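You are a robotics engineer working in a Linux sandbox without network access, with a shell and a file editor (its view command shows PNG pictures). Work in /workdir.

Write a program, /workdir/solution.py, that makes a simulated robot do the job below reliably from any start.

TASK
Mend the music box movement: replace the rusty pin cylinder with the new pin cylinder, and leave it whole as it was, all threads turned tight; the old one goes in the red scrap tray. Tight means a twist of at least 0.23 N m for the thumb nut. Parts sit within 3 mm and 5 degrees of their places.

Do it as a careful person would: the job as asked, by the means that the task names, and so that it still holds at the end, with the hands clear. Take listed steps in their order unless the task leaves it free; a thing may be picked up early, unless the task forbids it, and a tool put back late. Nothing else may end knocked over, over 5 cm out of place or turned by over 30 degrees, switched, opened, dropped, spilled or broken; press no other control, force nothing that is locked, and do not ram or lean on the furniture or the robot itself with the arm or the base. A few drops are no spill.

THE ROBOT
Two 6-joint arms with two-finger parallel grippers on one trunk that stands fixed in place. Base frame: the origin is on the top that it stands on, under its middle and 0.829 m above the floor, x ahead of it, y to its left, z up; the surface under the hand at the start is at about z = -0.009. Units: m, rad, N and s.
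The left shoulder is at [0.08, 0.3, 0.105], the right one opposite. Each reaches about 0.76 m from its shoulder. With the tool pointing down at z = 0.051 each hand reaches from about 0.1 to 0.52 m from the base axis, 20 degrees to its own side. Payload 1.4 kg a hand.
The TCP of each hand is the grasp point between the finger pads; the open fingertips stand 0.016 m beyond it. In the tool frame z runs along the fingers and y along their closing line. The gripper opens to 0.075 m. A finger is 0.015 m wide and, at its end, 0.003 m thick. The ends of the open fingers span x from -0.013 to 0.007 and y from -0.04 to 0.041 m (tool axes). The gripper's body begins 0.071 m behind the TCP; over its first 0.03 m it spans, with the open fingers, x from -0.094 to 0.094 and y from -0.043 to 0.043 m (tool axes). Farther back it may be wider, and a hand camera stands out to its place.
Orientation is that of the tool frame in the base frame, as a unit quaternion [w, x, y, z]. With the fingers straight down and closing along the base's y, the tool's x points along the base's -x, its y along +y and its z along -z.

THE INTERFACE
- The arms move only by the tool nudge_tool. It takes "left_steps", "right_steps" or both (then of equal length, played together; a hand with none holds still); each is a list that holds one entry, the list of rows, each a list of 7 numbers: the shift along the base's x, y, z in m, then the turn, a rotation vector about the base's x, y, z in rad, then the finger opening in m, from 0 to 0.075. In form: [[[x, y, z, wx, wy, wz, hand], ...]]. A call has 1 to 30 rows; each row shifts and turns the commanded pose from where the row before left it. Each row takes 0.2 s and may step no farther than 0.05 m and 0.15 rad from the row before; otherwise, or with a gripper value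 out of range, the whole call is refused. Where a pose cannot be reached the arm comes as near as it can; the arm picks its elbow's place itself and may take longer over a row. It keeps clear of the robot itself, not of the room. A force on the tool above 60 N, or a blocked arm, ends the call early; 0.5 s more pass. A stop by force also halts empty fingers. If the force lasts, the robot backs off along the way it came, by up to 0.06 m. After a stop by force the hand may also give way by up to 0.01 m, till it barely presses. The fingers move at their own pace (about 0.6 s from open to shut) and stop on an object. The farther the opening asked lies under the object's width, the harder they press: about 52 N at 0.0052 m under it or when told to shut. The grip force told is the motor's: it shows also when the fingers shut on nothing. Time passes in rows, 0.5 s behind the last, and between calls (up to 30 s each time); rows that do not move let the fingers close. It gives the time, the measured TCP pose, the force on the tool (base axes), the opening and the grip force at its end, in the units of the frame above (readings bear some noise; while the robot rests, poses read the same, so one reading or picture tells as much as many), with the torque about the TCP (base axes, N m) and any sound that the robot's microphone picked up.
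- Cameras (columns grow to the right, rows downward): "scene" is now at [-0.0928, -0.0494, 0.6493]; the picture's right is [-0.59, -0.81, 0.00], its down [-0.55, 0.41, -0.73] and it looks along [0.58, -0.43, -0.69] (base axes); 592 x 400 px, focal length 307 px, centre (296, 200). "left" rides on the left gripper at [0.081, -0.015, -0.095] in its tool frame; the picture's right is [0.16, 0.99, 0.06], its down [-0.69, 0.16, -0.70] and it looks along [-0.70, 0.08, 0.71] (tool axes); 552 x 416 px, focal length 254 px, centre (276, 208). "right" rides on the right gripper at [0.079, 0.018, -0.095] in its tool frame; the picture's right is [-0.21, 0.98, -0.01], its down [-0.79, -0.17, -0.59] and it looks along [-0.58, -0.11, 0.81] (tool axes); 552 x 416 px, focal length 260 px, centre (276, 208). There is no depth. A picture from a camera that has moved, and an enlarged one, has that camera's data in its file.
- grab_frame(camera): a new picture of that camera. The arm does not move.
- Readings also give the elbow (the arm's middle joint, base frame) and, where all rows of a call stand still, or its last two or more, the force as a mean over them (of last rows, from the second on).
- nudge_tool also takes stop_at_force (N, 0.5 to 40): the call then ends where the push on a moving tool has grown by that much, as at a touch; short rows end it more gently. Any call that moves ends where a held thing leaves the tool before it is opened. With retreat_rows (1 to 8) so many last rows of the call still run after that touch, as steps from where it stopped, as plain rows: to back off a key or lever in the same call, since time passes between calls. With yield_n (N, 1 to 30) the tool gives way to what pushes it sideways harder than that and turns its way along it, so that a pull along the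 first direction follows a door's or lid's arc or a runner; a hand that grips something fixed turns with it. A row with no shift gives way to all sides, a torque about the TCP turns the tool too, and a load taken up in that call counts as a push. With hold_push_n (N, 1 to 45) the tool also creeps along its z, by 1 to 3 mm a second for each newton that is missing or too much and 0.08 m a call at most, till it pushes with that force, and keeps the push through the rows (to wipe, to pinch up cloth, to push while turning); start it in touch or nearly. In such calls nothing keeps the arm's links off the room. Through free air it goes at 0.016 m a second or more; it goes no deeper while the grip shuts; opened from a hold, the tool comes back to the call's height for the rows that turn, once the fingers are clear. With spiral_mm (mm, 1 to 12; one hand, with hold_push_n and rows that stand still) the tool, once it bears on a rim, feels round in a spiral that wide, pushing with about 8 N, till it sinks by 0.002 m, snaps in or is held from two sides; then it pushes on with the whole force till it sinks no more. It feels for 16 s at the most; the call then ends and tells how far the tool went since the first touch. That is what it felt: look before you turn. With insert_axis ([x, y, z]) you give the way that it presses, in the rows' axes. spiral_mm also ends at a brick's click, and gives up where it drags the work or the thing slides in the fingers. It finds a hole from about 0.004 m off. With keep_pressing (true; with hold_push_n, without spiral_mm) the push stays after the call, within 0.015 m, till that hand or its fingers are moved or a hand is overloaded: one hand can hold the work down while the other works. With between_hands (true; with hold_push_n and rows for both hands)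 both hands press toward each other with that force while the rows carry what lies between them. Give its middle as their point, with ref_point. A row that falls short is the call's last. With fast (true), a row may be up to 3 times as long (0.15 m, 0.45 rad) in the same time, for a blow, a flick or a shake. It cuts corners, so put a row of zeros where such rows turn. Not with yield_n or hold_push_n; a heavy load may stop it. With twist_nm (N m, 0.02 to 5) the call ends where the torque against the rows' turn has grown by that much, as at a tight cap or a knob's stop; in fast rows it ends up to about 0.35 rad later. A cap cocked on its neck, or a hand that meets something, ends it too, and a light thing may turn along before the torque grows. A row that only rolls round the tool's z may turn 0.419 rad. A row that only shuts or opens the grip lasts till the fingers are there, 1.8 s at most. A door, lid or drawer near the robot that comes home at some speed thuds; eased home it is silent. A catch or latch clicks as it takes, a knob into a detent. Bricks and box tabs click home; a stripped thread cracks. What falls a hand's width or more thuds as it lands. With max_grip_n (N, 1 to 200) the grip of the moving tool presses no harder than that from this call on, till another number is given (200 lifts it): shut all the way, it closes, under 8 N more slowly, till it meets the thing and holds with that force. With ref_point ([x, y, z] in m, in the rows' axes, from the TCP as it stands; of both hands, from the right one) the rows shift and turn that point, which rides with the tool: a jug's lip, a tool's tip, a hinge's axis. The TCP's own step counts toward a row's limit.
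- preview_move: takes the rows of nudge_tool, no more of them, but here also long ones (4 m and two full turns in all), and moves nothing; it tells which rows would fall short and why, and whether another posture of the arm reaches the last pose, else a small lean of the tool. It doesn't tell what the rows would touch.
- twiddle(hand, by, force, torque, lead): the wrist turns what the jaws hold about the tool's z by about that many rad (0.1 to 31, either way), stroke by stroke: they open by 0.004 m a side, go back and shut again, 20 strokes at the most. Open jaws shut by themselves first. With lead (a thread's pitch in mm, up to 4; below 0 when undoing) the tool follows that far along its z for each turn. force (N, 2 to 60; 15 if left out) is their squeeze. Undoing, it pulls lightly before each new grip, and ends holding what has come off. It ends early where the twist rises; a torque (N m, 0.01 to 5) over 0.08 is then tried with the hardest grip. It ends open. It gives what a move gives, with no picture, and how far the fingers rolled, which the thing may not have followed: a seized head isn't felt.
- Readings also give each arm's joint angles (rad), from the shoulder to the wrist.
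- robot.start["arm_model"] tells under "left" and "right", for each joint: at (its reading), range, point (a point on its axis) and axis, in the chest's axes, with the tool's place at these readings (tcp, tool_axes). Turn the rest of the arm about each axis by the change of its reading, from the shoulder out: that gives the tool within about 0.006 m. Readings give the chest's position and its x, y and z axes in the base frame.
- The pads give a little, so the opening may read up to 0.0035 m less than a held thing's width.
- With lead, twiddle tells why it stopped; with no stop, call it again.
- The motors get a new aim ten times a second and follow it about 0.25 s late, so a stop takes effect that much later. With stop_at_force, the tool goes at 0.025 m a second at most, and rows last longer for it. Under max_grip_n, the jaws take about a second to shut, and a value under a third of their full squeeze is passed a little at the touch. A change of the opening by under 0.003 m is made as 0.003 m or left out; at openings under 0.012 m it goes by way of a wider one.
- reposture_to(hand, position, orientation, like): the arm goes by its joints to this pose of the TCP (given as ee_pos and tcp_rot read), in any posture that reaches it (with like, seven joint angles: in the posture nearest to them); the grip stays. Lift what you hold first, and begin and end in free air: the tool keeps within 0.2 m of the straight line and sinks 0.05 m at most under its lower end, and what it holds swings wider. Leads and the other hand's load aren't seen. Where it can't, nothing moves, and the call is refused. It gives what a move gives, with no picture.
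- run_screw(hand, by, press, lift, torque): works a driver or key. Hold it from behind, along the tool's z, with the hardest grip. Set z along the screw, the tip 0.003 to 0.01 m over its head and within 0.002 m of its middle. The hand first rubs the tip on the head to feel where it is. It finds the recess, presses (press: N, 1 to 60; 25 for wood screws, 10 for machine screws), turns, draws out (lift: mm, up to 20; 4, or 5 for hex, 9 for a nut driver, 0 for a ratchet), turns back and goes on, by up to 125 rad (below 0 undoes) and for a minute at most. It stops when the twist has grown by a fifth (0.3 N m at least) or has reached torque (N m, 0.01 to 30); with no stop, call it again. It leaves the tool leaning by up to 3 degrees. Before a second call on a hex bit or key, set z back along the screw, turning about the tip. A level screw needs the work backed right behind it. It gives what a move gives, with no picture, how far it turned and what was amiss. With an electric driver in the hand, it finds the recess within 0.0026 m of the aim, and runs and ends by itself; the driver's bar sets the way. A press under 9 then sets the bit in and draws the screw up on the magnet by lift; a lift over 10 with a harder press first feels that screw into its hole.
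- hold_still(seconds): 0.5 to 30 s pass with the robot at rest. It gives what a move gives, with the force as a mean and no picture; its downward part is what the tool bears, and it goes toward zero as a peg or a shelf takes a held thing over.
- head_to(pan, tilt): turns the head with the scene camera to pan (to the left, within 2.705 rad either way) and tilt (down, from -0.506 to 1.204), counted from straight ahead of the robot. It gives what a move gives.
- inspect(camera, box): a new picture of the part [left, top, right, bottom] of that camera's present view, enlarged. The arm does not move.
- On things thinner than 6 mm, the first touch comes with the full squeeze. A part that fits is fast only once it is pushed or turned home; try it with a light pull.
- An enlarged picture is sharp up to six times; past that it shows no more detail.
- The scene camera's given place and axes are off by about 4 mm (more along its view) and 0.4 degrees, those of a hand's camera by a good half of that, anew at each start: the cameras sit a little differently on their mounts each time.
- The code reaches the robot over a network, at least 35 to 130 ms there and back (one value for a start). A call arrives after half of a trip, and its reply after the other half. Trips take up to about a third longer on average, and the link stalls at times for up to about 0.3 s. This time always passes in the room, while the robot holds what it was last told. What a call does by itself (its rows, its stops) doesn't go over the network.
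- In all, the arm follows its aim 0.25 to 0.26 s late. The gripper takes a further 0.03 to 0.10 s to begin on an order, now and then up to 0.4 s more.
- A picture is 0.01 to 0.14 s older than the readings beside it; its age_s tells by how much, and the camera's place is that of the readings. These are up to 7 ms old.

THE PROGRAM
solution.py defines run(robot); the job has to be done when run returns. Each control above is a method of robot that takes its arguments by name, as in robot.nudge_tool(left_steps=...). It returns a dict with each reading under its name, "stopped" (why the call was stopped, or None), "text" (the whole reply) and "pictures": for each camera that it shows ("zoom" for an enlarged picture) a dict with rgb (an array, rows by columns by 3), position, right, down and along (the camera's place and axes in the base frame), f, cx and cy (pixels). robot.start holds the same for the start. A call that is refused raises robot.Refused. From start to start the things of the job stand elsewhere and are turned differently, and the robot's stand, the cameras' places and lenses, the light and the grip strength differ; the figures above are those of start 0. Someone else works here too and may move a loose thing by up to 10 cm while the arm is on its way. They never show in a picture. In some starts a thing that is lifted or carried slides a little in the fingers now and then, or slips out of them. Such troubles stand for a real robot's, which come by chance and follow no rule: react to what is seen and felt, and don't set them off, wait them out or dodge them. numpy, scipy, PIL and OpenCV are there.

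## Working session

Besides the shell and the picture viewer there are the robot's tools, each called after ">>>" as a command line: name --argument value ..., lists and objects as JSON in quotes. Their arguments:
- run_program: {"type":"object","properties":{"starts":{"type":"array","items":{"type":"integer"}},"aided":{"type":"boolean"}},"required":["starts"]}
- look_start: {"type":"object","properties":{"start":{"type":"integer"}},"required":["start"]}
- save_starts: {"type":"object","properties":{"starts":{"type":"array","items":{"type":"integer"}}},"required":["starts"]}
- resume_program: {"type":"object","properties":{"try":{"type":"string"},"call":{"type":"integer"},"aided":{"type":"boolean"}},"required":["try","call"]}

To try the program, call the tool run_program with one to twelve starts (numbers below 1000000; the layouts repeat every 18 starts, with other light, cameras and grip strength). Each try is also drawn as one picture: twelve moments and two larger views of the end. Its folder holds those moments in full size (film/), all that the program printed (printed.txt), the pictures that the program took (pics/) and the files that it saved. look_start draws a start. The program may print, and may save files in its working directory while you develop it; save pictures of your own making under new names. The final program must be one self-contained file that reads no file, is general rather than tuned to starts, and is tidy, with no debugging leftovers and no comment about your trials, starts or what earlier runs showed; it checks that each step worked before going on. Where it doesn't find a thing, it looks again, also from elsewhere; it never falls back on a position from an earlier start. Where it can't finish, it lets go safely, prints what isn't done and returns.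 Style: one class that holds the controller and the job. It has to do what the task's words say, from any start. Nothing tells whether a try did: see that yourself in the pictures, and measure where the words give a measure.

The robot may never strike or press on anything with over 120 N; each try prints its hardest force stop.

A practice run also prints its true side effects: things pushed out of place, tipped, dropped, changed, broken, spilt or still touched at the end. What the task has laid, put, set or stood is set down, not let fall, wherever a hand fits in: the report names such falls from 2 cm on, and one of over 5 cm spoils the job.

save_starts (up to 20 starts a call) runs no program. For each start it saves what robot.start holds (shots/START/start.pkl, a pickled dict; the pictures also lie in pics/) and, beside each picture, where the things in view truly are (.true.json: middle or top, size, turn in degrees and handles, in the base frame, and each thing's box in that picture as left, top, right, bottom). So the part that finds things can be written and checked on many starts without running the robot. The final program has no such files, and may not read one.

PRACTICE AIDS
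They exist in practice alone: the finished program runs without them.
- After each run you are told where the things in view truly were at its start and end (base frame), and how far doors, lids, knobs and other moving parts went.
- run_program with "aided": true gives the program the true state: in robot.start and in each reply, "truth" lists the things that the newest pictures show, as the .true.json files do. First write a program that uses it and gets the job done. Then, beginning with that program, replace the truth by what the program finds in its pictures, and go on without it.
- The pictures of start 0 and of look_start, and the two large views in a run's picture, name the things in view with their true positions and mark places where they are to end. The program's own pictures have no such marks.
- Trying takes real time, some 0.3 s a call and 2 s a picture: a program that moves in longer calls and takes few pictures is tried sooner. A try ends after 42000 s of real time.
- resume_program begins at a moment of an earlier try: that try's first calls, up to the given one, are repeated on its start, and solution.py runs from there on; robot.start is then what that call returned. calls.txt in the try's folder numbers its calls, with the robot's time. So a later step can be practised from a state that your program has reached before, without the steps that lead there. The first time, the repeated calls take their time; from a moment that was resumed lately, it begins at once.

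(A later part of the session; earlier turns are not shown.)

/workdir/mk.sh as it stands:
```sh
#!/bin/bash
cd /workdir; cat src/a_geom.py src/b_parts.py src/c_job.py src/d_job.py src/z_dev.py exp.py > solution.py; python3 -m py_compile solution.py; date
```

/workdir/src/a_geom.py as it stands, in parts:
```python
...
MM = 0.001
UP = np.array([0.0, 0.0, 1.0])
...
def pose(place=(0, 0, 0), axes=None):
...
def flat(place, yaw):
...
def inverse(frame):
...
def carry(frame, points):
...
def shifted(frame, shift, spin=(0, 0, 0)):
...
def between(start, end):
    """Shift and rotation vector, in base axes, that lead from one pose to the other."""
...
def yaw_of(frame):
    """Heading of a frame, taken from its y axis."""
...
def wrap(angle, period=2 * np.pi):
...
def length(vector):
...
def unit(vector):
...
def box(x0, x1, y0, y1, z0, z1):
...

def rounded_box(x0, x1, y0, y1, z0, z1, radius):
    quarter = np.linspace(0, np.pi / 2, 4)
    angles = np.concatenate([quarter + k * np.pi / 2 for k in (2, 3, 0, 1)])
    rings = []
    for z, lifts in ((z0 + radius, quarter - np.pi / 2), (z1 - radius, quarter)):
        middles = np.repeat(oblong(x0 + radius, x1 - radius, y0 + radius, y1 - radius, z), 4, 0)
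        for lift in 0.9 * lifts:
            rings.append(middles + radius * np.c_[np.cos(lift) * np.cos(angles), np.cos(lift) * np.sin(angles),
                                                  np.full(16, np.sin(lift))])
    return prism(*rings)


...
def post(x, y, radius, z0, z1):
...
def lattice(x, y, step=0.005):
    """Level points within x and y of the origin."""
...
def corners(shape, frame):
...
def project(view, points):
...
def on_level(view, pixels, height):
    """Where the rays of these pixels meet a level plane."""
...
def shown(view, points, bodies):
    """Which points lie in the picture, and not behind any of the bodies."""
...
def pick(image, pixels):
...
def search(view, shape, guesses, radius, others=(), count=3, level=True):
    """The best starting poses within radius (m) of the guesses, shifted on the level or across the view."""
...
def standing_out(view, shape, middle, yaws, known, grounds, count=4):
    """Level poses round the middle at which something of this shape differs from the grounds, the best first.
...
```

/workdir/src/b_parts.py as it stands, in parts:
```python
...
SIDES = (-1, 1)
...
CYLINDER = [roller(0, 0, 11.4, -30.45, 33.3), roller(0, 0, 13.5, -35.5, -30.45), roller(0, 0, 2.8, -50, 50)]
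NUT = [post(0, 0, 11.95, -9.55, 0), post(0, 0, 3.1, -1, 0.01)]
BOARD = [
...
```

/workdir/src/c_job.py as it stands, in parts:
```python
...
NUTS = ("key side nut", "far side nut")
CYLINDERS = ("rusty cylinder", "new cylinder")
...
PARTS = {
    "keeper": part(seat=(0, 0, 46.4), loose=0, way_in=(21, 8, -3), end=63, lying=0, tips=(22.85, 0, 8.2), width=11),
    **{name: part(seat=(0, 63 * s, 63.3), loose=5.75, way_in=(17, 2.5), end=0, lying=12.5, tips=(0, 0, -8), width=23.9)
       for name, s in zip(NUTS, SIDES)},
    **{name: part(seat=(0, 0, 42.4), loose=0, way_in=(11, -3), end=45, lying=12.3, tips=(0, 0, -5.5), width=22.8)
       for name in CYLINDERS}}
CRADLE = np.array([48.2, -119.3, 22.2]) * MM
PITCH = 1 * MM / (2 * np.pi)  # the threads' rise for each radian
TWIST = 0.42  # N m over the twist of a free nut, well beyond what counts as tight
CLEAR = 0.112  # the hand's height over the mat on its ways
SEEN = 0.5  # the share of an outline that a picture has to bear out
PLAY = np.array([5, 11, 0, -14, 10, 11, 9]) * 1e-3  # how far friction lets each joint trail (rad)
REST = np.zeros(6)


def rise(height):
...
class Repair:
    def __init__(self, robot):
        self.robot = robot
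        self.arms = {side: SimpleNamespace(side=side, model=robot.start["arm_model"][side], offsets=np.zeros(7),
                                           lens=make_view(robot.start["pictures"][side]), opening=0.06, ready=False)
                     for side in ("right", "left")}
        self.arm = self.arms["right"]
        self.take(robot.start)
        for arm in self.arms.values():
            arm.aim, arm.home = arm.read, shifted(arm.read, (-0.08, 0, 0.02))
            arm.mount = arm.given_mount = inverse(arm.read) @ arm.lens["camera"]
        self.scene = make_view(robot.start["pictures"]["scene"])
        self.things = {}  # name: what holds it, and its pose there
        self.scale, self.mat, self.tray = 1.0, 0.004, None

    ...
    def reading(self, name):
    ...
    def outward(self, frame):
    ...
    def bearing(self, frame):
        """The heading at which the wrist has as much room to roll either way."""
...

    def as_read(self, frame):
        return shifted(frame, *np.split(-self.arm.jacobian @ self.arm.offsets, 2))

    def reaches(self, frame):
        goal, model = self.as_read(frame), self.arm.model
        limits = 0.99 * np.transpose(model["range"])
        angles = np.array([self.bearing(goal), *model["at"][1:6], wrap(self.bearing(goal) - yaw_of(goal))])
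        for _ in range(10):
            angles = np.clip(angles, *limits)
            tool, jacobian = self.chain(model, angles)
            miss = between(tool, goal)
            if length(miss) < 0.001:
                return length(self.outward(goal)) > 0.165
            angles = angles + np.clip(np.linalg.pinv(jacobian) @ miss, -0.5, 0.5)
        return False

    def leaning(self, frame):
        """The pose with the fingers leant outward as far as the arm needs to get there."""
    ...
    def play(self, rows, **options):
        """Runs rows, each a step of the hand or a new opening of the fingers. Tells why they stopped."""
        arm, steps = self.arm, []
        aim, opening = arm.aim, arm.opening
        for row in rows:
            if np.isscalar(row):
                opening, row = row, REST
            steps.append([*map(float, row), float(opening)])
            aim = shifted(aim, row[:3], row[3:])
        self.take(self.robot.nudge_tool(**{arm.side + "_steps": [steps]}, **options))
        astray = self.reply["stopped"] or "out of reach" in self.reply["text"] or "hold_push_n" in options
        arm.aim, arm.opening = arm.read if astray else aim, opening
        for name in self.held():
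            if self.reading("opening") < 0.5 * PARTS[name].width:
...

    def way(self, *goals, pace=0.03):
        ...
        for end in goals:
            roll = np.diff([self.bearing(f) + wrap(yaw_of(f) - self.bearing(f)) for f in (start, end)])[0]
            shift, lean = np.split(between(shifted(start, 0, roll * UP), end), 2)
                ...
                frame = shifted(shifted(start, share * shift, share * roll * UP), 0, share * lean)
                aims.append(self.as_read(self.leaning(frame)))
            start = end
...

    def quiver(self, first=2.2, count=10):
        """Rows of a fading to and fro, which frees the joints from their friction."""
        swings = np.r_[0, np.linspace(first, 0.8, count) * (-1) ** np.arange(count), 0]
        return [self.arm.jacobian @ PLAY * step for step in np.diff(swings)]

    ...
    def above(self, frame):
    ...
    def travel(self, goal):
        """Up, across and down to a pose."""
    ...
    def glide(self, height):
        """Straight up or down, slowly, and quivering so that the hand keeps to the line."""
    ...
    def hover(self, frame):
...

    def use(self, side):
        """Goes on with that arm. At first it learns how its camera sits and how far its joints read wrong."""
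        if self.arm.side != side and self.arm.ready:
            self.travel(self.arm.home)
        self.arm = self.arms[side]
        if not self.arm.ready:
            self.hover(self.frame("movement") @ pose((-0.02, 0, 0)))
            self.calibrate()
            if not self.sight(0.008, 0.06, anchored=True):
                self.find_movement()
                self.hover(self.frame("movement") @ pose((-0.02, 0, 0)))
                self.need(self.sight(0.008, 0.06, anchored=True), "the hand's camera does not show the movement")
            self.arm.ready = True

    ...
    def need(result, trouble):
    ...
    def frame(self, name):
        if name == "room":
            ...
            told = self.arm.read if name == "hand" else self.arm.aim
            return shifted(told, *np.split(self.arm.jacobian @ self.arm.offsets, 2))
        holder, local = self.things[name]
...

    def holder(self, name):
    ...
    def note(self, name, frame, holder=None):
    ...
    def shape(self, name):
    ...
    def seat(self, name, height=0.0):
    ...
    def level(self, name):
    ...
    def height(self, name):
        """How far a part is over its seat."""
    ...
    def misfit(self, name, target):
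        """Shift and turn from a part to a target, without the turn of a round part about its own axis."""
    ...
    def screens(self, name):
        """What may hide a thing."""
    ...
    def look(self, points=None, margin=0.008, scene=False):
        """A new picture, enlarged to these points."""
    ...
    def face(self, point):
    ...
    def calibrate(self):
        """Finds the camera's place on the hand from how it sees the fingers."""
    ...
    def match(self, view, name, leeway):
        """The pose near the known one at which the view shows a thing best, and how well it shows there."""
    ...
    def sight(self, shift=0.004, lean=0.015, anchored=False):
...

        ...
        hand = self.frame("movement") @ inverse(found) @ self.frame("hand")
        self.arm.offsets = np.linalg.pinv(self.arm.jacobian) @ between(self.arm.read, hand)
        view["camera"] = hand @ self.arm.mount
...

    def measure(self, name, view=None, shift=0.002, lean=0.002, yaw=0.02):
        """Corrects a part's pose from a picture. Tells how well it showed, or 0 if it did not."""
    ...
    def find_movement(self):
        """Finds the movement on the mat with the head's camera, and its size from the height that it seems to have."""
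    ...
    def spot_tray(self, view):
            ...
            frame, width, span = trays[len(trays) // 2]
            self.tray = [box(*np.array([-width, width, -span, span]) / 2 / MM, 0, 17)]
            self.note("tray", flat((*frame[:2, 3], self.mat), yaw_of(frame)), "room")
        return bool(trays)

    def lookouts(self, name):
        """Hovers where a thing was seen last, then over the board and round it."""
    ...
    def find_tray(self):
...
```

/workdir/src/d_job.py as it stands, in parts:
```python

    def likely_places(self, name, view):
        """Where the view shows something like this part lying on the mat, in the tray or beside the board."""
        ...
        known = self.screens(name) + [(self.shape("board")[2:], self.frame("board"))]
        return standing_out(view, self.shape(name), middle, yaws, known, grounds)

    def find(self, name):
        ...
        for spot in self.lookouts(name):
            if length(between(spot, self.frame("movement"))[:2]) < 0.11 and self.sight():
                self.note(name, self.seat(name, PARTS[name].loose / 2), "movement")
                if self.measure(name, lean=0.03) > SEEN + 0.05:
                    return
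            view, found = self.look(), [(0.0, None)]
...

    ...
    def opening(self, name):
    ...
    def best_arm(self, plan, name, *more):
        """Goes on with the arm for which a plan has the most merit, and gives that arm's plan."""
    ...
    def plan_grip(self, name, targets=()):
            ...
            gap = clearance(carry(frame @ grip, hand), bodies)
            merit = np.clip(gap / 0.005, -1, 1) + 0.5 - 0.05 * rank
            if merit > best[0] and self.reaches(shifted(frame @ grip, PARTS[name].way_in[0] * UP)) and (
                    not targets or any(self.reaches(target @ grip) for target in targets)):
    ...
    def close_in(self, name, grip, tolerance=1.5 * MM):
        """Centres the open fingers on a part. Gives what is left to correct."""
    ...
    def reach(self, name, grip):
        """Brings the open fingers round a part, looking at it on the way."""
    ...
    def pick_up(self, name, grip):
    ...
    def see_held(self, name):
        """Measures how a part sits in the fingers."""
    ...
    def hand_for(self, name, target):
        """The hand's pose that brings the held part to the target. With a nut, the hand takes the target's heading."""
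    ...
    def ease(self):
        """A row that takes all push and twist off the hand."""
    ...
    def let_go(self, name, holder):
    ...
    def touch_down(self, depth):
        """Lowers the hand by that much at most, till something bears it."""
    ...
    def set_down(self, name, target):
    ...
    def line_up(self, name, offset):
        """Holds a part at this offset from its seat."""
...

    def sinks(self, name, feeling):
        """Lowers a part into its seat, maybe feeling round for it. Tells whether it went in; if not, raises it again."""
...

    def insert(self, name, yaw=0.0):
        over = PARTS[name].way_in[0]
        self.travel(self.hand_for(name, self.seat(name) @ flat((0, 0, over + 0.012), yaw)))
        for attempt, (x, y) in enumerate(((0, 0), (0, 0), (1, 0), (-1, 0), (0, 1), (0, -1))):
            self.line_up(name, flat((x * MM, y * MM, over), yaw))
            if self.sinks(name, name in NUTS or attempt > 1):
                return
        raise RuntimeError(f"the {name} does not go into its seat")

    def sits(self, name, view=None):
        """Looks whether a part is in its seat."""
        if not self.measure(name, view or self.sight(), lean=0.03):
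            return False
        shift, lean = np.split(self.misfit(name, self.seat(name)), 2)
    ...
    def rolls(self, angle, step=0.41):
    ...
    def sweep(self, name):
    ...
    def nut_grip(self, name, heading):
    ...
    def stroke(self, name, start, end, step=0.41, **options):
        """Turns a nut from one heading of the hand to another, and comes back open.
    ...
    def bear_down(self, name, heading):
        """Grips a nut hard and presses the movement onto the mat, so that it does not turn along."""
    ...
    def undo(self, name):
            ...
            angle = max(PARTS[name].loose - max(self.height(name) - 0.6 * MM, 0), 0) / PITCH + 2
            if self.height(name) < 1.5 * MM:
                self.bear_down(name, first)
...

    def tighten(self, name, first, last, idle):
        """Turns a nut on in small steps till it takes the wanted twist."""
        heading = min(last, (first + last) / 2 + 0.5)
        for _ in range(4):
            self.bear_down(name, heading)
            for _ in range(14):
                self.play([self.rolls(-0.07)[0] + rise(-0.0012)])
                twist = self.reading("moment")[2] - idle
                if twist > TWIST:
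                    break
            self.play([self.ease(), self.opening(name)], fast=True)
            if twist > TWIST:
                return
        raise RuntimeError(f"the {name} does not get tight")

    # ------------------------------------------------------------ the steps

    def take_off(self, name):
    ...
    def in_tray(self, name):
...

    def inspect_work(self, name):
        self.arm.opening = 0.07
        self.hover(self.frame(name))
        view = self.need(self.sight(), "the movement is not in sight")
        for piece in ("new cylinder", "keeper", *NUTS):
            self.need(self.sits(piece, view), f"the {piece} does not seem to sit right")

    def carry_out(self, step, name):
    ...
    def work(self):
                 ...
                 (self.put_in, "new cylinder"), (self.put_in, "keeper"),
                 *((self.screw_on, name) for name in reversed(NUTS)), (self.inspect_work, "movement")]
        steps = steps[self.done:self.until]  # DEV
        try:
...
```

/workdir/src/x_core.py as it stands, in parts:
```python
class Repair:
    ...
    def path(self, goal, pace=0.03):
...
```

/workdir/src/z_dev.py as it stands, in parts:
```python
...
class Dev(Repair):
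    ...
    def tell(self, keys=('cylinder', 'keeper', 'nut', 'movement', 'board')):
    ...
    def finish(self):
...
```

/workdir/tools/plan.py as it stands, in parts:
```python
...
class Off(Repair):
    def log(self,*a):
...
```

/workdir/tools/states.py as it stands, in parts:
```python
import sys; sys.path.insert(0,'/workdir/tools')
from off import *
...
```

```bash
cd /workdir && cat > /tmp/ed.py <<'E'
import re
def sub(path, old, new, n=1):
    s=open('/workdir/src/'+path).read()
    assert s.count(old)>=1, (path, old)
    assert n==0 or s.count(old)==n, (s.count(old), old)
    open('/workdir/src/'+path,'w').write(s.replace(old,new))
def meth(path, name, new):
    """replace a whole method (or delete with '')"""
    s=open('/workdir/src/'+path).read()
    m=re.search(r'^    def %s\(.*?(?=^    def |^    # ---|^    @|\Z)'%name, s, re.S|re.M); assert m, name
    open('/workdir/src/'+path,'w').write(s[:m.start()]+(new.strip('\n')+'\n\n' if new else '')+s[m.end():])
E
cp /tmp/ed.py tools/ed.py; cat > /tmp/e1.py <<'E'
import sys; sys.path.insert(0,'/workdir/tools')
from ed import *
c,d='c_job.py','d_job.py'
sub('b_parts.py','NUT = [post(0, 0, 11.95, -9.55, 0), post(0, 0, 3.1, -1, 0.01)]','NUT = [post(0, 0, 11.95, -9.55, 0), post(0, 0, 5.4, -12.5, -9.55), post(0, 0, 3.1, -12.51, 0.01)]')
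sub(c,'''TWIST = 0.42  # N m over the twist of a free nut, well beyond what counts as tight
''','''TIGHT, TWIST = 0.28, 0.44  # N m over the twist of a free nut: the least that is taken as tight, and what is tried for
ROLL = 2.02  # how far the wrist is rolled either way
''')
sub(c,'''REST = np.zeros(6)
''','''DOUBT = np.array([1, 1, 0, 1, 4, 4, 4, 1, 1, 1])  # how far each joint, and the arm's foot along x, y, z, may read wrong
REST = np.zeros(6)
''')
sub(c,'offsets=np.zeros(7)','offsets=0 * DOUBT')
sub(c,'''    def as_read(self, frame):
        return shifted(frame, *np.split(-self.arm.jacobian @ self.arm.offsets, 2))
''','''    def errors(self):
        """The tool's shift and turn for each of the doubtful readings."""
        return np.c_[self.arm.jacobian, np.eye(6, 3)] * DOUBT

    def as_read(self, frame):
        return shifted(frame, *np.split(-self.errors() @ self.arm.offsets, 2))

    def roll(self, frame):
        return wrap(yaw_of(frame) - self.bearing(frame))
''')
sub(c,'*model["at"][1:6], wrap(self.bearing(goal) - yaw_of(goal))])','*model["at"][1:6], -self.roll(goal)])')
meth(c,'leaning','''
    def feasible(self, frame):
        """The pose with the wrist rolled no farther than it goes, and leant outward as far as the arm needs."""
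        roll = self.roll(self.as_read(frame))
        frame = shifted(frame, 0, (np.clip(roll, -ROLL, ROLL) - roll) * UP)
        if length(self.outward(frame)) < 0.3:
            return frame
        axis = np.cross([*unit(self.outward(frame)), 0], UP)
        return next(filter(self.reaches, (shifted(frame, 0, a * axis) for a in np.arange(0, 0.7, 0.04))), frame)
''')
sub(c,'self.leaning(frame)','self.feasible(frame)')
sub(c,'self.bearing(f) + wrap(yaw_of(f) - self.bearing(f)) for','self.bearing(f) + self.roll(f) for')
sub(c,'np.split(self.arm.jacobian @ self.arm.offsets, 2)','np.split(self.errors() @ self.arm.offsets, 2)')
sub(c,'np.linalg.pinv(self.arm.jacobian) @ between(self.arm.read, hand)','np.linalg.pinv(self.errors()) @ between(self.arm.read, hand)')
sub(c,' or "hold_push_n" in options','')
meth(c,'use','''
    def use(self, side):
        """Goes on with that arm. At first it learns how its camera sits and how far its joints read wrong."""
        if self.arm.side != side and self.arm.ready:
            self.travel(self.arm.home)
        self.arm = self.arms[side]
        if not self.arm.ready:
            self.hover(self.frame("movement"))
            self.calibrate()
            self.overlook()
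            self.arm.ready = True
''')
meth(c,'sight','''
    def sight(self, shift=0.004, lean=0.015):
        """Looks at the movement. It stands level, so what differs in height and lean is the arm's error.

        When an arm sees it for the first time, all that differs is taken as that arm's error.
        """
        view = self.look(corners(self.shape("movement"), self.frame("movement")), 2.5 * shift)
        found, support = self.match(view, "movement", np.repeat([shift, lean], 3))
        if support < SEEN + 0.15:
            wider = self.match(view, "movement", [0.01, 0.01, shift, 2 * lean, 2 * lean, 0.12])
            found, support = max((found, support), wider, key=lambda pair: pair[1])
        if support < SEEN + 0.06:
            return None
        if self.arm.ready:
            self.note("movement", flat((*found[:2, 3], self.mat), yaw_of(found)))
        hand = self.frame("movement") @ inverse(found) @ self.frame("hand")
        self.arm.offsets = np.linalg.pinv(self.errors()) @ between(self.arm.read, hand)
        view["camera"] = hand @ self.arm.mount
        return view

    def overlook(self):
        """Looks at the movement from above. If it is gone from there, the head's camera looks for it."""
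        for _ in range(3):
            self.hover(self.frame("movement") @ pose((-0.02, 0, 0)))
            view = self.sight(0.008, 0.02 if self.arm.ready else 0.06)
            if view:
                return view
            self.travel(self.arm.home)
            self.find_movement()
        raise RuntimeError("the hand's camera does not show the movement")
''')
sub(c,'''            self.tray = [box(*np.array([-width, width, -span, span]) / 2 / MM, 0, 17)]
''','''            self.tray = open_box(width / 2 / MM, span / 2 / MM, 17, 3)
''')
sub('a_geom.py','''def rounded_box(''','''def open_box(x, y, height, wall):
    """A floor and four walls that reach x and y from the origin."""
    return [box(-x, x, -y, y, 0, wall), *[box(s * x, s * (x - wall), -y, y, 0, height) for s in (-1, 1)],
            *[box(-x, x, s * y, s * (y - wall), 0, height) for s in (-1, 1)]]


def rounded_box(''')
sub(d,'''    def likely_places(''','''    def over(self, name, points):
        """Whether all these points lie over the board, the tray or the movement."""
        if name not in self.things:
            return False
        base, local = self.shape(name)[0]["corners"], carry(inverse(self.frame(name)), points)
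        return np.all(((base.min(0) < local) & (local < base.max(0)))[..., :2])

    def ground(self, point):
        """The height of the tray's floor, the mat or the table at this place."""
        return self.mat + (0.003 if self.over("tray", point) else 0 if self.over("board", point) else -0.0075)

    def likely_places(''')
meth(d,'find','''
    def own_colour(self, name, view):
        """Whether a cylinder shows its own colour and not the other's: brass is yellower than rust."""
        if name not in CYLINDERS:
            return True
        barrel = carry(self.level(name), lattice(0.008, 0.024, 0.004))
        barrel = barrel[shown(view, barrel, self.screens(name))]
        if not len(barrel):
            return False
        red, leaf, blue = np.float32(pick(view["rgb"], project(view, barrel))).T
        return (np.median((leaf - blue) / np.maximum(red - blue, 5)) > 0.41) == (name == "new cylinder")

    def find(self, name):
        """Looks for a part that is not where it was: at its seat, in the cradle, and wherever it may lie."""
        self.arm.opening, last = 0.07, self.frame(name)
        if self.over("movement", last[:3, 3]):
            self.overlook()
            self.note(name, self.seat(name, PARTS[name].loose / 2), "movement")
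            if self.measure(name, lean=0.03) > SEEN + 0.05:
                return
        self.note(name, last, "room")
        for _ in self.lookouts(name):
            view, found = self.look(), []
            guesses = self.likely_places(name, view)
            if name in CYLINDERS:
                guesses.append(self.frame("board") @ pose(CRADLE * self.scale))
                guesses += [guess @ flat(0, np.pi) for guess in guesses]
            for guess in guesses:
                self.note(name, guess)
                support = self.measure(name, view, shift=0.004, lean=0.03, yaw=0.1)
                if support > SEEN + 0.05 and self.own_colour(name, view):
                    found.append((support, self.frame(name)))
            for _, frame in sorted(found, key=lambda pair: -pair[0])[:2]:
                self.note(name, frame)
                if self.measure(name, shift=0.003, lean=0.03):
                    return
        raise RuntimeError(f"the {name} is not in sight")
''')
sub(d,'''        return standing_out(view, self.shape(name), middle, yaws, known, grounds)
''','''        places = standing_out(view, self.shape(name), middle, yaws, known, grounds)
        return [pose(on_level(view, project(view, place[:3, 3]), middle[2] + self.ground(place[:3, 3]) - self.mat), place)
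                for place in places]
''')
sub(d,'''            merit = np.clip(gap / 0.005, -1, 1) + 0.5 - 0.05 * rank
''','''            merit = np.clip(gap / 0.005, -1, 1) + 0.5 - 0.05 * rank - max(abs(self.roll(frame @ grip)) - 1.7, 0)
''')
meth(d,'down_to','''
    def sinks(self, name):
        """Lowers a part into its seat, and looks whether all of it went in."""
        way_in = PARTS[name].way_in
        for upper, lower in zip(way_in, way_in[1:]):
            self.glide(lower - upper)
            self.sight()
            self.see_held(name)
            ends = carry(inverse(self.seat(name)) @ self.frame(name), np.outer(SIDES, (0, PARTS[name].end, 0)))
            self.log('SINK', ends[0] * 1000, ends[1] * 1000)  # DEV
            if ends[:, 2].max() > max(lower + 5 * MM, 3 * MM, 1.6 * PARTS[name].loose) or length(ends[:, :2].mean(0)) > 3 * MM:
                return False
        return True
''')
s=open('/workdir/src/d_job.py').read(); i=s.index('    def sinks(self, name, feeling)'); k=s.index('    def insert('); open('/workdir/src/d_job.py','w').write(s[:i]+s[k:])
meth(d,'insert','''
    def insert(self, name, yaw=0.0):
        """Puts the held part into its seat. Where it strikes the rim, the next try allows for how the hand drifted."""
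        over, drift = PARTS[name].way_in[0], np.zeros(2)
        self.travel(self.hand_for(name, self.seat(name) @ flat((0, 0, over + 0.012), yaw)))
        for spot in 0.9 * MM * np.array([(0, 0), (0, 0), (-1, 0), (0, -1), (0, 1), (1, 0), (-1, -1), (1, 1), (0, 0)]):
            self.line_up(name, flat((*spot - drift, over), yaw))
            if self.sinks(name):
                return
            drift = np.clip(drift + 0.6 * ((inverse(self.seat(name)) @ self.frame(name))[:2, 3] - spot), -0.002, 0.002)
            self.glide(self.ease()[2] + over - self.height(name))
        raise RuntimeError(f"the {name} does not go into its seat")
''')
sub(d,'''            self.sight()
            self.see_held(name)
            miss = self.misfit(name, self.seat(name) @ offset)
''','''            if not self.sight():
                self.overlook()
                self.travel(self.hand_for(name, self.seat(name) @ offset))
            self.see_held(name)
            miss = self.misfit(name, self.seat(name) @ offset)
''')
meth(d,'undo','''
    def screwed_down(self, name):
        return self.height(name) < 0.45 * PARTS[name].loose

    def undo(self, name):
        """Unscrews a nut and twists it up off its stud."""
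        first, last = self.sweep(name)
        for _ in range(4):
            self.reach(name, self.nut_grip(name, first))
            angle = np.clip(PARTS[name].loose + 2 * MM - self.height(name), MM, 7 * MM) / PITCH
            if self.screwed_down(name):
                self.bear_down(name, first)
                self.play(self.rolls(0.8, 0.1))
                self.play([rise(0.018), self.opening(name), *self.rolls(-0.8)])
            for _ in range(int(np.ceil(angle / (last - first)))):
                self.stroke(name, first, last)
            self.close_in(name, self.nut_grip(name, first))
            if not self.screwed_down(name):
                half = self.rolls((last - first) / 2, 0.3)
                self.play([0, rise(-0.003), *half, rise(0.003)], max_grip_n=40)
                self.note(name, self.frame(name), "hand")
                self.play(np.add(half, rise(0.014 / len(half))))
                self.sight(lean=0.03)
                self.see_held(name)
                if self.height(name) > PARTS[name].loose + 0.004:
                    return
                self.touch_down(0.025)
                self.let_go(name, "movement")
        raise RuntimeError(f"the {name} does not come off")
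''')
sub(d,'if self.height(name) < 1.5 * MM:','if self.screwed_down(name):',2)
meth(d,'tighten','''
    def tighten(self, name, first, last, idle):
        """Turns a nut on in small steps till it takes the wanted twist."""
        heading, twist = min(last, (first + last) / 2 + 0.5), 0
        for _ in range(4):
            self.bear_down(name, heading)
            twists = [0]
            while len(twists) < 15 and twist < TWIST:
                self.play([self.rolls(-0.07)[0] + rise(-0.0012)])
                twists.append(self.reading("moment")[2] - idle)
                twist = max(twist, np.mean(twists[-2:]))
            self.play([self.ease(), self.opening(name)], fast=True)
            self.log('TWISTS', np.round(twists, 2).tolist(), idle)  # DEV
            if twist >= TWIST or np.median(twists) > TIGHT:
                return
        raise RuntimeError(f"the {name} does not get tight")
''')
meth(d,'scrap','''
    def scrapped(self, name):
        """Looks whether a cylinder lies in the tray."""
        self.arm.opening = 0.07
        self.find_tray()
        return (self.over("tray", self.frame(name)[:3, 3]) and self.measure(name, shift=0.004, lean=0.03, yaw=0.05)
                and self.over("tray", carry(self.frame(name), np.outer(SIDES, (0, 0.05 * self.scale, 0)))))

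    def scrap(self, name):
        if self.holder(name) == "room" and self.scrapped(name):
            return
        if "tray" not in self.things:
            self.find_tray()
        self.pick_up(name, self.best_arm(self.plan_grip, name, self.in_tray(name)))
        self.find_tray()
        places = [place for place in self.in_tray(name) if self.reaches(self.hand_for(name, place))]
        places.sort(key=lambda place: abs(self.roll(self.hand_for(name, place))))
        self.set_down(name, self.need(places, "the scrap tray is out of reach")[0])
        if not self.scrapped(name):
            raise LookupError(f"the {name} is not in the tray")
''')
meth(d,'inspect_work','''
    def inspect_work(self, name):
        self.arm.opening = 0.07
        view = self.overlook()
        for piece in ("new cylinder", "keeper", *NUTS):
            self.need(self.sits(piece, view), f"the {piece} does not seem to sit right in the {name}")
''')
sub(d,'''for name in reversed(NUTS)), (self.inspect_work, "movement")]''','''for name in reversed(NUTS)),
                 (self.scrap, "rusty cylinder"), (self.inspect_work, "movement")]''')
sub(c,'(-1) ** np.arange(count), 0]','(-1) ** np.arange(count, 0, -1), 0]')
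E
python3 /tmp/e1.py && python3 - <<'E'
import numpy as np
print((-1)**np.arange(10), (-1)**np.arange(10,0,-1),(-1)**np.arange(9,0,-1))
E
cat > exp.py <<'E'
def run(robot):
    j=Dev(robot)
    try:
        j.work(); j.tell()
        if j.done==10:
            name=NUTS[1]; a,b=j.sweep(name); h=max(a,(a+b)/2-.3); j.reach(name,j.nut_grip(name,h)); j.bear_down(name,h); M=[]
            for _ in range(12): j.play(j.rolls(0.025)); M.append(j.reading('moment')[2])
            j.log('LOOSEN',M); j.play([j.ease(),.038],fast=True); j.travel(j.arm.home)
        j.face(np.array([.3,.6,0]))
        for t in j.truth:
            if 'leaflet' in t['name'] and 'centre' in t: j.look(np.array(t['centre']),.12,scene=True); j.log('LEAFLET')
    finally: j.finish()
E
./mk.sh; cat tools/plan.py | head -40
```

```text
[ 1 -1  1 -1  1 -1  1 -1  1 -1] [ 1 -1  1 -1  1 -1  1 -1  1 -1] [-1  1 -1  1 -1  1 -1  1 -1]
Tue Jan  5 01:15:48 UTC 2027
import pickle,json,glob,os,sys,time
src=''.join(open('/workdir/src/%s.py'%n).read() for n in ('a_geom','b_parts','c_job','d_job')); exec(src)
np.set_printoptions(precision=1,suppress=True)
class Off(Repair):
    def log(self,*a):
        if a[0]=='parking': print('  ',a[1][:3],np.round(a[2]),a[3],end='')
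    def use(self,side): self.arm=self.arms[side]
def truth(L):
    T={}
    for s in os.listdir('/workdir/shots'):
        if int(s)%18==L:
            for f in glob.glob(f'/workdir/shots/{s}/pics/*.true.json'):
                for t in json.load(open(f))['things']:
                    if 'centre' in t: T[t['name']]=t
            S=s
    return T,S
for L in map(int,sys.argv[1:] or range(18)):
    T,S=truth(L); j=Off(SimpleNamespace(start=pickle.load(open(f'/workdir/shots/{S}/start.pkl','rb'))))
    if L==16: T['repair board']={'centre':[.351,-.109],'size':[.374],'yaw':-79}
    if 'repair board' not in T or 'rusty pin cylinder' not in T: print(L,'no truth'); continue
    b=T['repair board']; k=j.scale=b['size'][0]/.381; c=T['rusty pin cylinder']; j.mat=c['centre'][2]-.0424*k
    Y=lambda t: wrap(np.radians(t['yaw']+90),np.pi)
    j.note('board',flat((*b['centre'][:2],j.mat),Y(b)),'room'); j.note('movement',flat((*c['centre'][:2],j.mat),Y(c)),'room')
    for n in ('keeper','rusty cylinder',*NUTS): j.note(n,j.seat(n),'movement')
    j.tray=[box(-38,38,-72,72,0,17)]; j.note('tray',j.frame('board')@pose(np.array([-47,-116,0])*MM*k),'room')
    t=T.get('new pin cylinder'); j.note('new cylinder',flat(t['centre'],np.radians(t['yaw']+90)+(np.pi if L==11 and t['yaw']>-90 and t['yaw']<90 else 0)) if t else j.frame('board')@pose(CRADLE*k),'room')
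    print(L,end=' '); t0=time.time(); G=lambda g:'None' if g is None else '%s[%.0f %.0f]'%(j.arm.side[0],np.degrees(yaw_of(g)),g[1,3]*1000)+('L' if g[2,2]>-.99 else '')
    for n in (*NUTS,'keeper'):
        if n in NUTS: sw=j.best_arm(j.plan_sweep,n); print(' %s%.1f'%(j.arm.side[0],sw[1]-sw[0]),end=''); g=j.grip(n,0)
        else: g=j.best_arm(j.plan_grip,n); print(' '+G(g),end='')
        lg=j.log; j.log=lambda *a:lg(*a) if a[1]==n else 0
        j.note(n,j.parking(n,g,[Y(c),Y(b)],np.empty((0,3))),'room'); j.log=lg
    n='rusty cylinder'; print(' |',G(j.best_arm(j.plan_grip,n,j.in_tray(n))),end=' '); j.note(n,j.in_tray(n)[0],'room')
    for n in ('new cylinder','keeper',*NUTS[::-1]):
        print(G(j.best_arm(j.plan_fitting,n)),end=' '); j.note(n,j.seat(n),'movement')
    print('%.0fs'%(time.time()-t0))
```

```bash
cd /workdir && sed -i 's/j.tray=\[box(-38,38,-72,72,0,17)\]/j.tray=open_box(38,72,17,3)/' tools/plan.py && nproc && python3 tools/plan.py 2>&1 | cut -c1-220
```

```text
2
0  r4.0   key [  8. -30.] gap 9.0 r4.0   far [-76. 160.] gap 10.2 r[-0 0]   kee [-88.  50.] gap 14.5 | r[90 0] r[-90 0] r[-0 0] r[-13 0] r[6 0] 7s
1  r4.0   key [-28. -10.] gap 11.7 r4.0   far [-36. 170.] gap 6.6 r[-0 0]   kee [-92. 100.] gap 13.2 | r[90 0] r[90 0] r[-0 0] r[152 0] r[-11 0] 7s
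2  r4.0   key [-76.   0.] gap 9.2 r4.0   far [-48. 170.] gap 9.6 r[-0 0]   kee [-92. 100.] gap 12.0 | r[90 0] r[-90 0] r[-0 0] r[42 0] r[8 0] 6s
3  r4.0   key [-44. -10.] gap 10.5 r1.6   far [-80.  90.] gap 10.4 r[-0 0]   kee [-72.  90.] gap 13.3 | r[90 0] r[90 0] r[-0 0] r[44 0] r[22 0] 7s
4  r4.0   key [-44. -10.] gap 10.8 r4.0   far [-76.  90.] gap 11.7 r[-0 0]   kee [-68.  90.] gap 13.2 | r[90 0] r[90 0] r[-0 0] r[37 0] r[13 0] 7s
5  r4.0   key [-68.  50.] gap 17.3 r4.0   far [-40. 160.] gap 14.5 r[-0 0]   kee [-56.  50.] gap 14.0 | r[90 0] r[90 0] r[-0 0] r[53 0] r[44 0] 6s
6  r4.0   key [-68.  80.] gap 17.0 r4.0   far [-32. 160.] gap 8.0 r[-0 0]   kee [-60.  70.] gap 12.3 | r[90 8] r[90 0] r[-0 0] r[-14 0] r[47 0] 7s
7  r4.0   key [-44. -10.] gap 10.4 r4.0   far [-76.  90.] gap 9.2 r[-0 0]   kee [-68.  90.] gap 13.2 | r[90 0] r[-90 0] r[-0 0] r[37 0] r[6 0] 7s
8  r4.0   key [-72.  60.] gap 13.2 r4.0   far [-40. 160.] gap 14.3 r[-0 0]   kee [-64.  60.] gap 13.2 | r[90 0] r[-90 0] r[-0 0] r[39 0] r[25 0] 6s
9  r4.0   key [-76.  80.] gap 12.6 r4.0   far [-44. 170.] gap 9.6 r[-0 0]   kee [-68.  70.] gap 13.2 | r[90 0] r[-90 0] r[-0 0] r[64 0] r[29 0] 6s
10  r4.0   key [-72.  50.] gap 17.3 r4.0   far [-48. 160.] gap 14.7 r[-0 0]   kee [-60.  50.] gap 14.2 | r[90 0] r[-90 0] r[-0 0] r[43 0] r[27 0] 7s
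11  r4.0   key [-56.   0.] gap 13.9 r4.0   far [-72. 100.] gap 13.7 r[-0 0]   kee [-60. 100.] gap 14.4 | r[90 0] r[90 5]L r[-0 0] r[54 0] r[31 0] 6s
12  r4.0   key [  8. -10.] gap 14.0 r4.0   far [-72. 110.] gap 17.2 r[-0 0]   kee [-60. 110.] gap 14.1 | r[90 0] r[90 0] r[-0 0] r[52 0] r[-4 0] 7s
13  r4.0   key [-40.   0.] gap 8.5 r4.0   far [-76. 100.] gap 9.6 r[-0 0]   kee [-68. 100.] gap 13.0 | r[90 0] r[-90 0] r[-0 0] r[42 0] r[6 0] 6s
14  r4.0   key [  8. -30.] gap 14.4 r4.0   far [-72. 120.] gap 17.4 r[-0 0]   kee [-60. 120.] gap 14.0 | r[90 0] r[-90 0] r[-0 0] r[35 0] r[-1 0] 7s
15  r4.0   key [-64. 160.] gap 13.4 r4.0   far [ -8. 170.] gap 7.8 r[-0 0]   kee [-84.  50.] gap 16.0 | r[90 0] r[-90 0] r[-0 0] r[33 0] r[41 0] 7s
16  r4.0   key [-52.   0.] gap 16.1 l2.6   far [-72. 110.] gap 14.5 l[-0 0]L   kee [-56. 100.] gap 15.8 | r[90 0] r[90 0] r[-0 0]L l[-69 0] r[26 0] 7s
17  r4.0   key [-68. -10.] gap 11.7 r4.0   far [-76. 100.] gap 9.5 r[-0 0]   kee [-68. 110.] gap 12.6 | r[90 0] r[-90 0] r[-0 0] r[36 0] r[10 0] 6s
```

>>> run_program --starts '[20,21,22,23,24,25,26,27,28,30,32,34]' --aided true

```text
start 20: the program ran to its end; ended at 131 s after 78 calls; force stops 0; side effects: none; picture: runs/025_start20/film.png
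truly, at the start (base frame, m): new pin cylinder middle [0.383, -0.37, 0.021], turned -86.0 degrees; bearing keeper middle [0.35, -0.187, 0.055], turned -99.0 degrees; thumb nut middle [0.351, -0.123, 0.056], turned -99.0 degrees; thumb nut middle [0.331, -0.248, 0.057], turned 146.0 degrees; rusty pin cylinder middle [0.341, -0.185, 0.042], turned -99.0 degrees; red scrap tray top [0.287, -0.375, 0.002], turned -86.0 degrees; hair dryer switch middle [0.323, 0.26, 0.038], turned to -0.0 degrees (shut 0.0, open 50.0); roller heater lid middle [0.498, 0.225, 0.092], turned to -0.0 degrees (shut 0.0, open 95.0); hot roller middle [0.326, 0.317, 0.021], turned 94.0 degrees; repair board middle [0.326, -0.254, 0.008], turned -86.0 degrees; cleaner start button middle [0.393, 0.413, 0.016], slid to -0.0 (shut 0.0, open 0.003); nail lamp button middle [0.557, -0.261, 0.1], slid to -0.0 (shut 0.0, open 0.003); roller heater middle [0.499, 0.226, 0.026], turned -86.0 degrees; hair dryer middle [0.309, 0.226, 0.027], turned -86.0 degrees; music box movement middle [0.335, -0.184, 0.03], turned -99.0 degrees; hair dryer cord middle [0.535, 0.375, 0.046]
truly, at the end (base frame, m): new pin cylinder middle [0.383, -0.37, 0.021], turned -86.0 degrees; bearing keeper middle [0.356, -0.191, 0.055], turned -94.0 degrees; thumb nut middle [0.352, -0.127, 0.056], turned -94.0 degrees; thumb nut middle [0.258, -0.281, 0.005], turned -71.0 degrees; rusty pin cylinder middle [0.347, -0.19, 0.042], turned -94.0 degrees; red scrap tray top [0.287, -0.376, 0.002], turned -85.0 degrees; hair dryer switch middle [0.323, 0.26, 0.038], turned to -0.0 degrees (shut 0.0, open 50.0); roller heater lid middle [0.498, 0.225, 0.092], turned to -0.0 degrees (shut 0.0, open 95.0); hot roller middle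 [0.326, 0.317, 0.021], turned 94.0 degrees; repair board middle [0.326, -0.255, 0.008], turned -86.0 degrees; cleaner start button middle [0.393, 0.413, 0.016], slid to -0.0 (shut 0.0, open 0.003); red scrap tray middle [0.287, -0.376, 0.006], turned -85.0 degrees; music box movement middle [0.341, -0.189, 0.03], turned -94.0 degrees; roller heater middle [0.499, 0.226, 0.026], turned -86.0 degrees; hair dryer middle [0.309, 0.226, 0.027], turned -86.0 degrees; hair dryer cord middle [0.535, 0.375, 0.046]
truly, parts that move: hair dryer switch turns from 0 (shut) to 50 (open) degrees: -0 at the start, -0 to -0 on the way, -0 at the end; roller heater lid turns from 0 (shut) to 95 (open) degrees: -0 at the start, -0 to -0 on the way, -0 at the end; cleaner start button slides from 0 (shut) to 3 (open) mm: -0 at the start, -0 to -0 on the way, -0 at the end; nail lamp button slides from 0 (shut) to 3 (open) mm: -0 at the start, -0 to -0 on the way, -0 at the end; roller heater switch turns from 0 (shut) to 50 (open) degrees: -0 at the start, -0 to -0 on the way, -0 at the end; ultrasonic cleaner lid turns from 0 (shut) to 100 (open) degrees: -0 at the start, -0 to -0 on the way, -0 at the end
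Stopped because row 1 steps farther than a row can; nothing moved. Not done: take off the key side nut, take off the far side nut, take off the keeper, scrap the rusty cylinder, put in the new cylinder, put in the keeper, screw on the far side nut, screw on the key side nut, scrap the rusty cylinder, inspect work the movement.

start 21: the program ran to its end; ended at 133 s after 77 calls; force stops 0; side effects: none; picture: runs/025_start21/film.png
truly, at the start (base frame, m): new pin cylinder middle [0.395, -0.289, 0.03], turned -86.0 degrees; bearing keeper middle [0.383, -0.084, 0.065], turned -86.0 degrees; thumb nut middle [0.37, -0.02, 0.067], turned -105.0 degrees; thumb nut middle [0.379, -0.149, 0.067], turned 113.0 degrees; rusty pin cylinder middle [0.374, -0.084, 0.051], turned -86.0 degrees; red scrap tray top [0.298, -0.292, 0.011], turned -86.0 degrees; hair dryer switch middle [0.34, 0.344, 0.046], turned to -0.0 degrees (shut 0.0, open 50.0); roller heater lid middle [0.514, 0.308, 0.1], turned to -0.0 degrees (shut 0.0, open 95.0); roller heater switch middle [0.45, 0.229, 0.027], turned to -0.0 degrees (shut 0.0, open 50.0); hair dryer middle [0.325, 0.31, 0.035], turned -86.0 degrees; hot roller middle [0.343, 0.402, 0.029], turned 94.0 degrees; red scrap tray middle [0.298, -0.292, 0.015], turned -86.0 degrees; roller heater middle [0.515, 0.308, 0.034], turned -86.0 degrees; repair board middle [0.338, -0.17, 0.017], turned -86.0 degrees; curling wand switch middle [0.318, -0.452, 0.043], turned to -0.0 degrees (shut 0.0, open 50.0); curling wand cord middle [0.576, -0.351, 0.048]
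truly, at the end (base frame, m): new pin cylinder middle [0.395, -0.289, 0.03], turned -86.0 degrees; bearing keeper middle [0.386, -0.086, 0.065], turned -84.0 degrees; thumb nut middle [0.37, -0.022, 0.067], turned -103.0 degrees; thumb nut middle [0.259, -0.103, 0.013], turned -123.0 degrees; rusty pin cylinder middle [0.377, -0.086, 0.051], turned -84.0 degrees; red scrap tray top [0.297, -0.293, 0.011], turned -86.0 degrees; hair dryer switch middle [0.34, 0.344, 0.046], turned to -0.0 degrees (shut 0.0, open 50.0); roller heater lid middle [0.514, 0.308, 0.1], turned to -0.0 degrees (shut 0.0, open 95.0); roller heater switch middle [0.45, 0.229, 0.027], turned to -0.0 degrees (shut 0.0, open 50.0); hair dryer middle [0.325, 0.31, 0.035], turned -86.0 degrees; red scrap tray middle [0.297, -0.293, 0.015], turned -86.0 degrees; hot roller middle [0.343, 0.402, 0.029], turned 94.0 degrees; roller heater middle [0.515, 0.308, 0.034], turned -86.0 degrees; repair board middle [0.338, -0.17, 0.017], turned -86.0 degrees; curling wand switch middle [0.318, -0.452, 0.043], turned to -0.0 degrees (shut 0.0, open 50.0); cleaner start button middle [0.411, 0.497, 0.024], slid to -0.0 (shut 0.0, open 0.003)
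truly, parts that move: hair dryer switch turns from 0 (shut) to 50 (open) degrees: -0 at the start, -0 to -0 on the way, -0 at the end; roller heater lid turns from 0 (shut) to 95 (open) degrees: -0 at the start, -0 to -0 on the way, -0 at the end; roller heater switch turns from 0 (shut) to 50 (open) degrees: -0 at the start, -0 to -0 on the way, -0 at the end; curling wand switch turns from 0 (shut) to 50 (open) degrees: -0 at the start, -0 to -0 on the way, -0 at the end; wax heat dial turns from 0 (shut) to 140 (open) degrees: 0 at the start, 0 to 0 on the way, 0 at the end; cleaner start button slides from 0 (shut) to 3 (open) mm: -0 at the start, -0 to -0 on the way, -0 at the end; nail lamp button slides from 0 (shut) to 3 (open) mm: -0 at the start, -0 to -0 on the way, -0 at the end
Stopped because row 1 steps farther than a row can; nothing moved. Not done: take off the key side nut, take off the far side nut, take off the keeper, scrap the rusty cylinder, put in the new cylinder, put in the keeper, screw on the far side nut, screw on the key side nut, scrap the rusty cylinder, inspect work the movement.

start 22: the program ran to its end; ended at 130 s after 72 calls; force stops 0; side effects: none; picture: runs/025_start22/film.png
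truly, at the start (base frame, m): new pin cylinder middle [0.395, -0.307, 0.025], turned -82.0 degrees; bearing keeper middle [0.369, -0.109, 0.058], turned -82.0 degrees; thumb nut middle [0.351, -0.048, 0.061], turned 93.0 degrees; thumb nut middle [0.369, -0.172, 0.059], turned -82.0 degrees; rusty pin cylinder middle [0.36, -0.11, 0.045], turned -82.0 degrees; red scrap tray top [0.301, -0.317, 0.006], turned -82.0 degrees; roller heater lid middle [0.471, 0.294, 0.096], turned to -0.0 degrees (shut 0.0, open 95.0); roller heater middle [0.472, 0.294, 0.03], turned -82.0 degrees; hair dryer switch middle [0.295, 0.317, 0.042], turned to -0.0 degrees (shut 0.0, open 50.0); roller heater switch middle [0.413, 0.21, 0.023], turned to -0.0 degrees (shut 0.0, open 50.0); red scrap tray middle [0.301, -0.317, 0.01], turned -82.0 degrees; hot roller middle [0.294, 0.375, 0.025], turned 98.0 degrees; repair board middle [0.331, -0.196, 0.012], turned -82.0 degrees; hair dryer middle [0.282, 0.282, 0.03], turned -82.0 degrees; nail lamp button middle [0.562, -0.188, 0.104], slid to -0.0 (shut 0.0, open 0.003); hair dryer cord middle [0.498, 0.446, 0.05]
truly, at the end (base frame, m): new pin cylinder middle [0.395, -0.307, 0.025], turned -82.0 degrees; bearing keeper middle [0.368, -0.11, 0.058], turned -82.0 degrees; thumb nut middle [0.35, -0.049, 0.061], turned 93.0 degrees; thumb nut middle [0.291, -0.212, 0.008], turned 40.0 degrees; rusty pin cylinder middle [0.359, -0.111, 0.045], turned -82.0 degrees; red scrap tray top [0.3, -0.318, 0.006], turned -82.0 degrees; roller heater lid middle [0.471, 0.294, 0.096], turned to -0.0 degrees (shut 0.0, open 95.0); roller heater middle [0.472, 0.294, 0.03], turned -82.0 degrees; hair dryer switch middle [0.295, 0.317, 0.042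], turned to -0.0 degrees (shut 0.0, open 50.0); roller heater switch middle [0.413, 0.21, 0.023], turned to -0.0 degrees (shut 0.0, open 50.0); red scrap tray middle [0.3, -0.318, 0.01], turned -82.0 degrees; hot roller middle [0.294, 0.375, 0.025], turned 98.0 degrees; repair board middle [0.331, -0.196, 0.012], turned -82.0 degrees; hair dryer middle [0.282, 0.282, 0.03], turned -82.0 degrees; hair dryer cord middle [0.498, 0.446, 0.05]; cleaner start button middle [0.354, 0.474, 0.02], slid to -0.0 (shut 0.0, open 0.003)
truly, parts that move: roller heater lid turns from 0 (shut) to 95 (open) degrees: -0 at the start, -0 to -0 on the way, -0 at the end; hair dryer switch turns from 0 (shut) to 50 (open) degrees: -0 at the start, -0 to -0 on the way, -0 at the end; roller heater switch turns from 0 (shut) to 50 (open) degrees: -0 at the start, -0 to -0 on the way, -0 at the end; nail lamp button slides from 0 (shut) to 3 (open) mm: -0 at the start, -0 to -0 on the way, -0 at the end; wax heat dial turns from 0 (shut) to 140 (open) degrees: 0 at the start, 0 to 0 on the way, 0 at the end; cleaner start button slides from 0 (shut) to 3 (open) mm: -0 at the start, -0 to -0 on the way, -0 at the end
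Stopped because row 1 steps farther than a row can; nothing moved. Not done: take off the key side nut, take off the far side nut, take off the keeper, scrap the rusty cylinder, put in the new cylinder, put in the keeper, screw on the far side nut, screw on the key side nut, scrap the rusty cylinder, inspect work the movement.

start 23: the program ran to its end; ended at 136 s after 79 calls; force stops 0; side effects: none; picture: runs/025_start23/film.png
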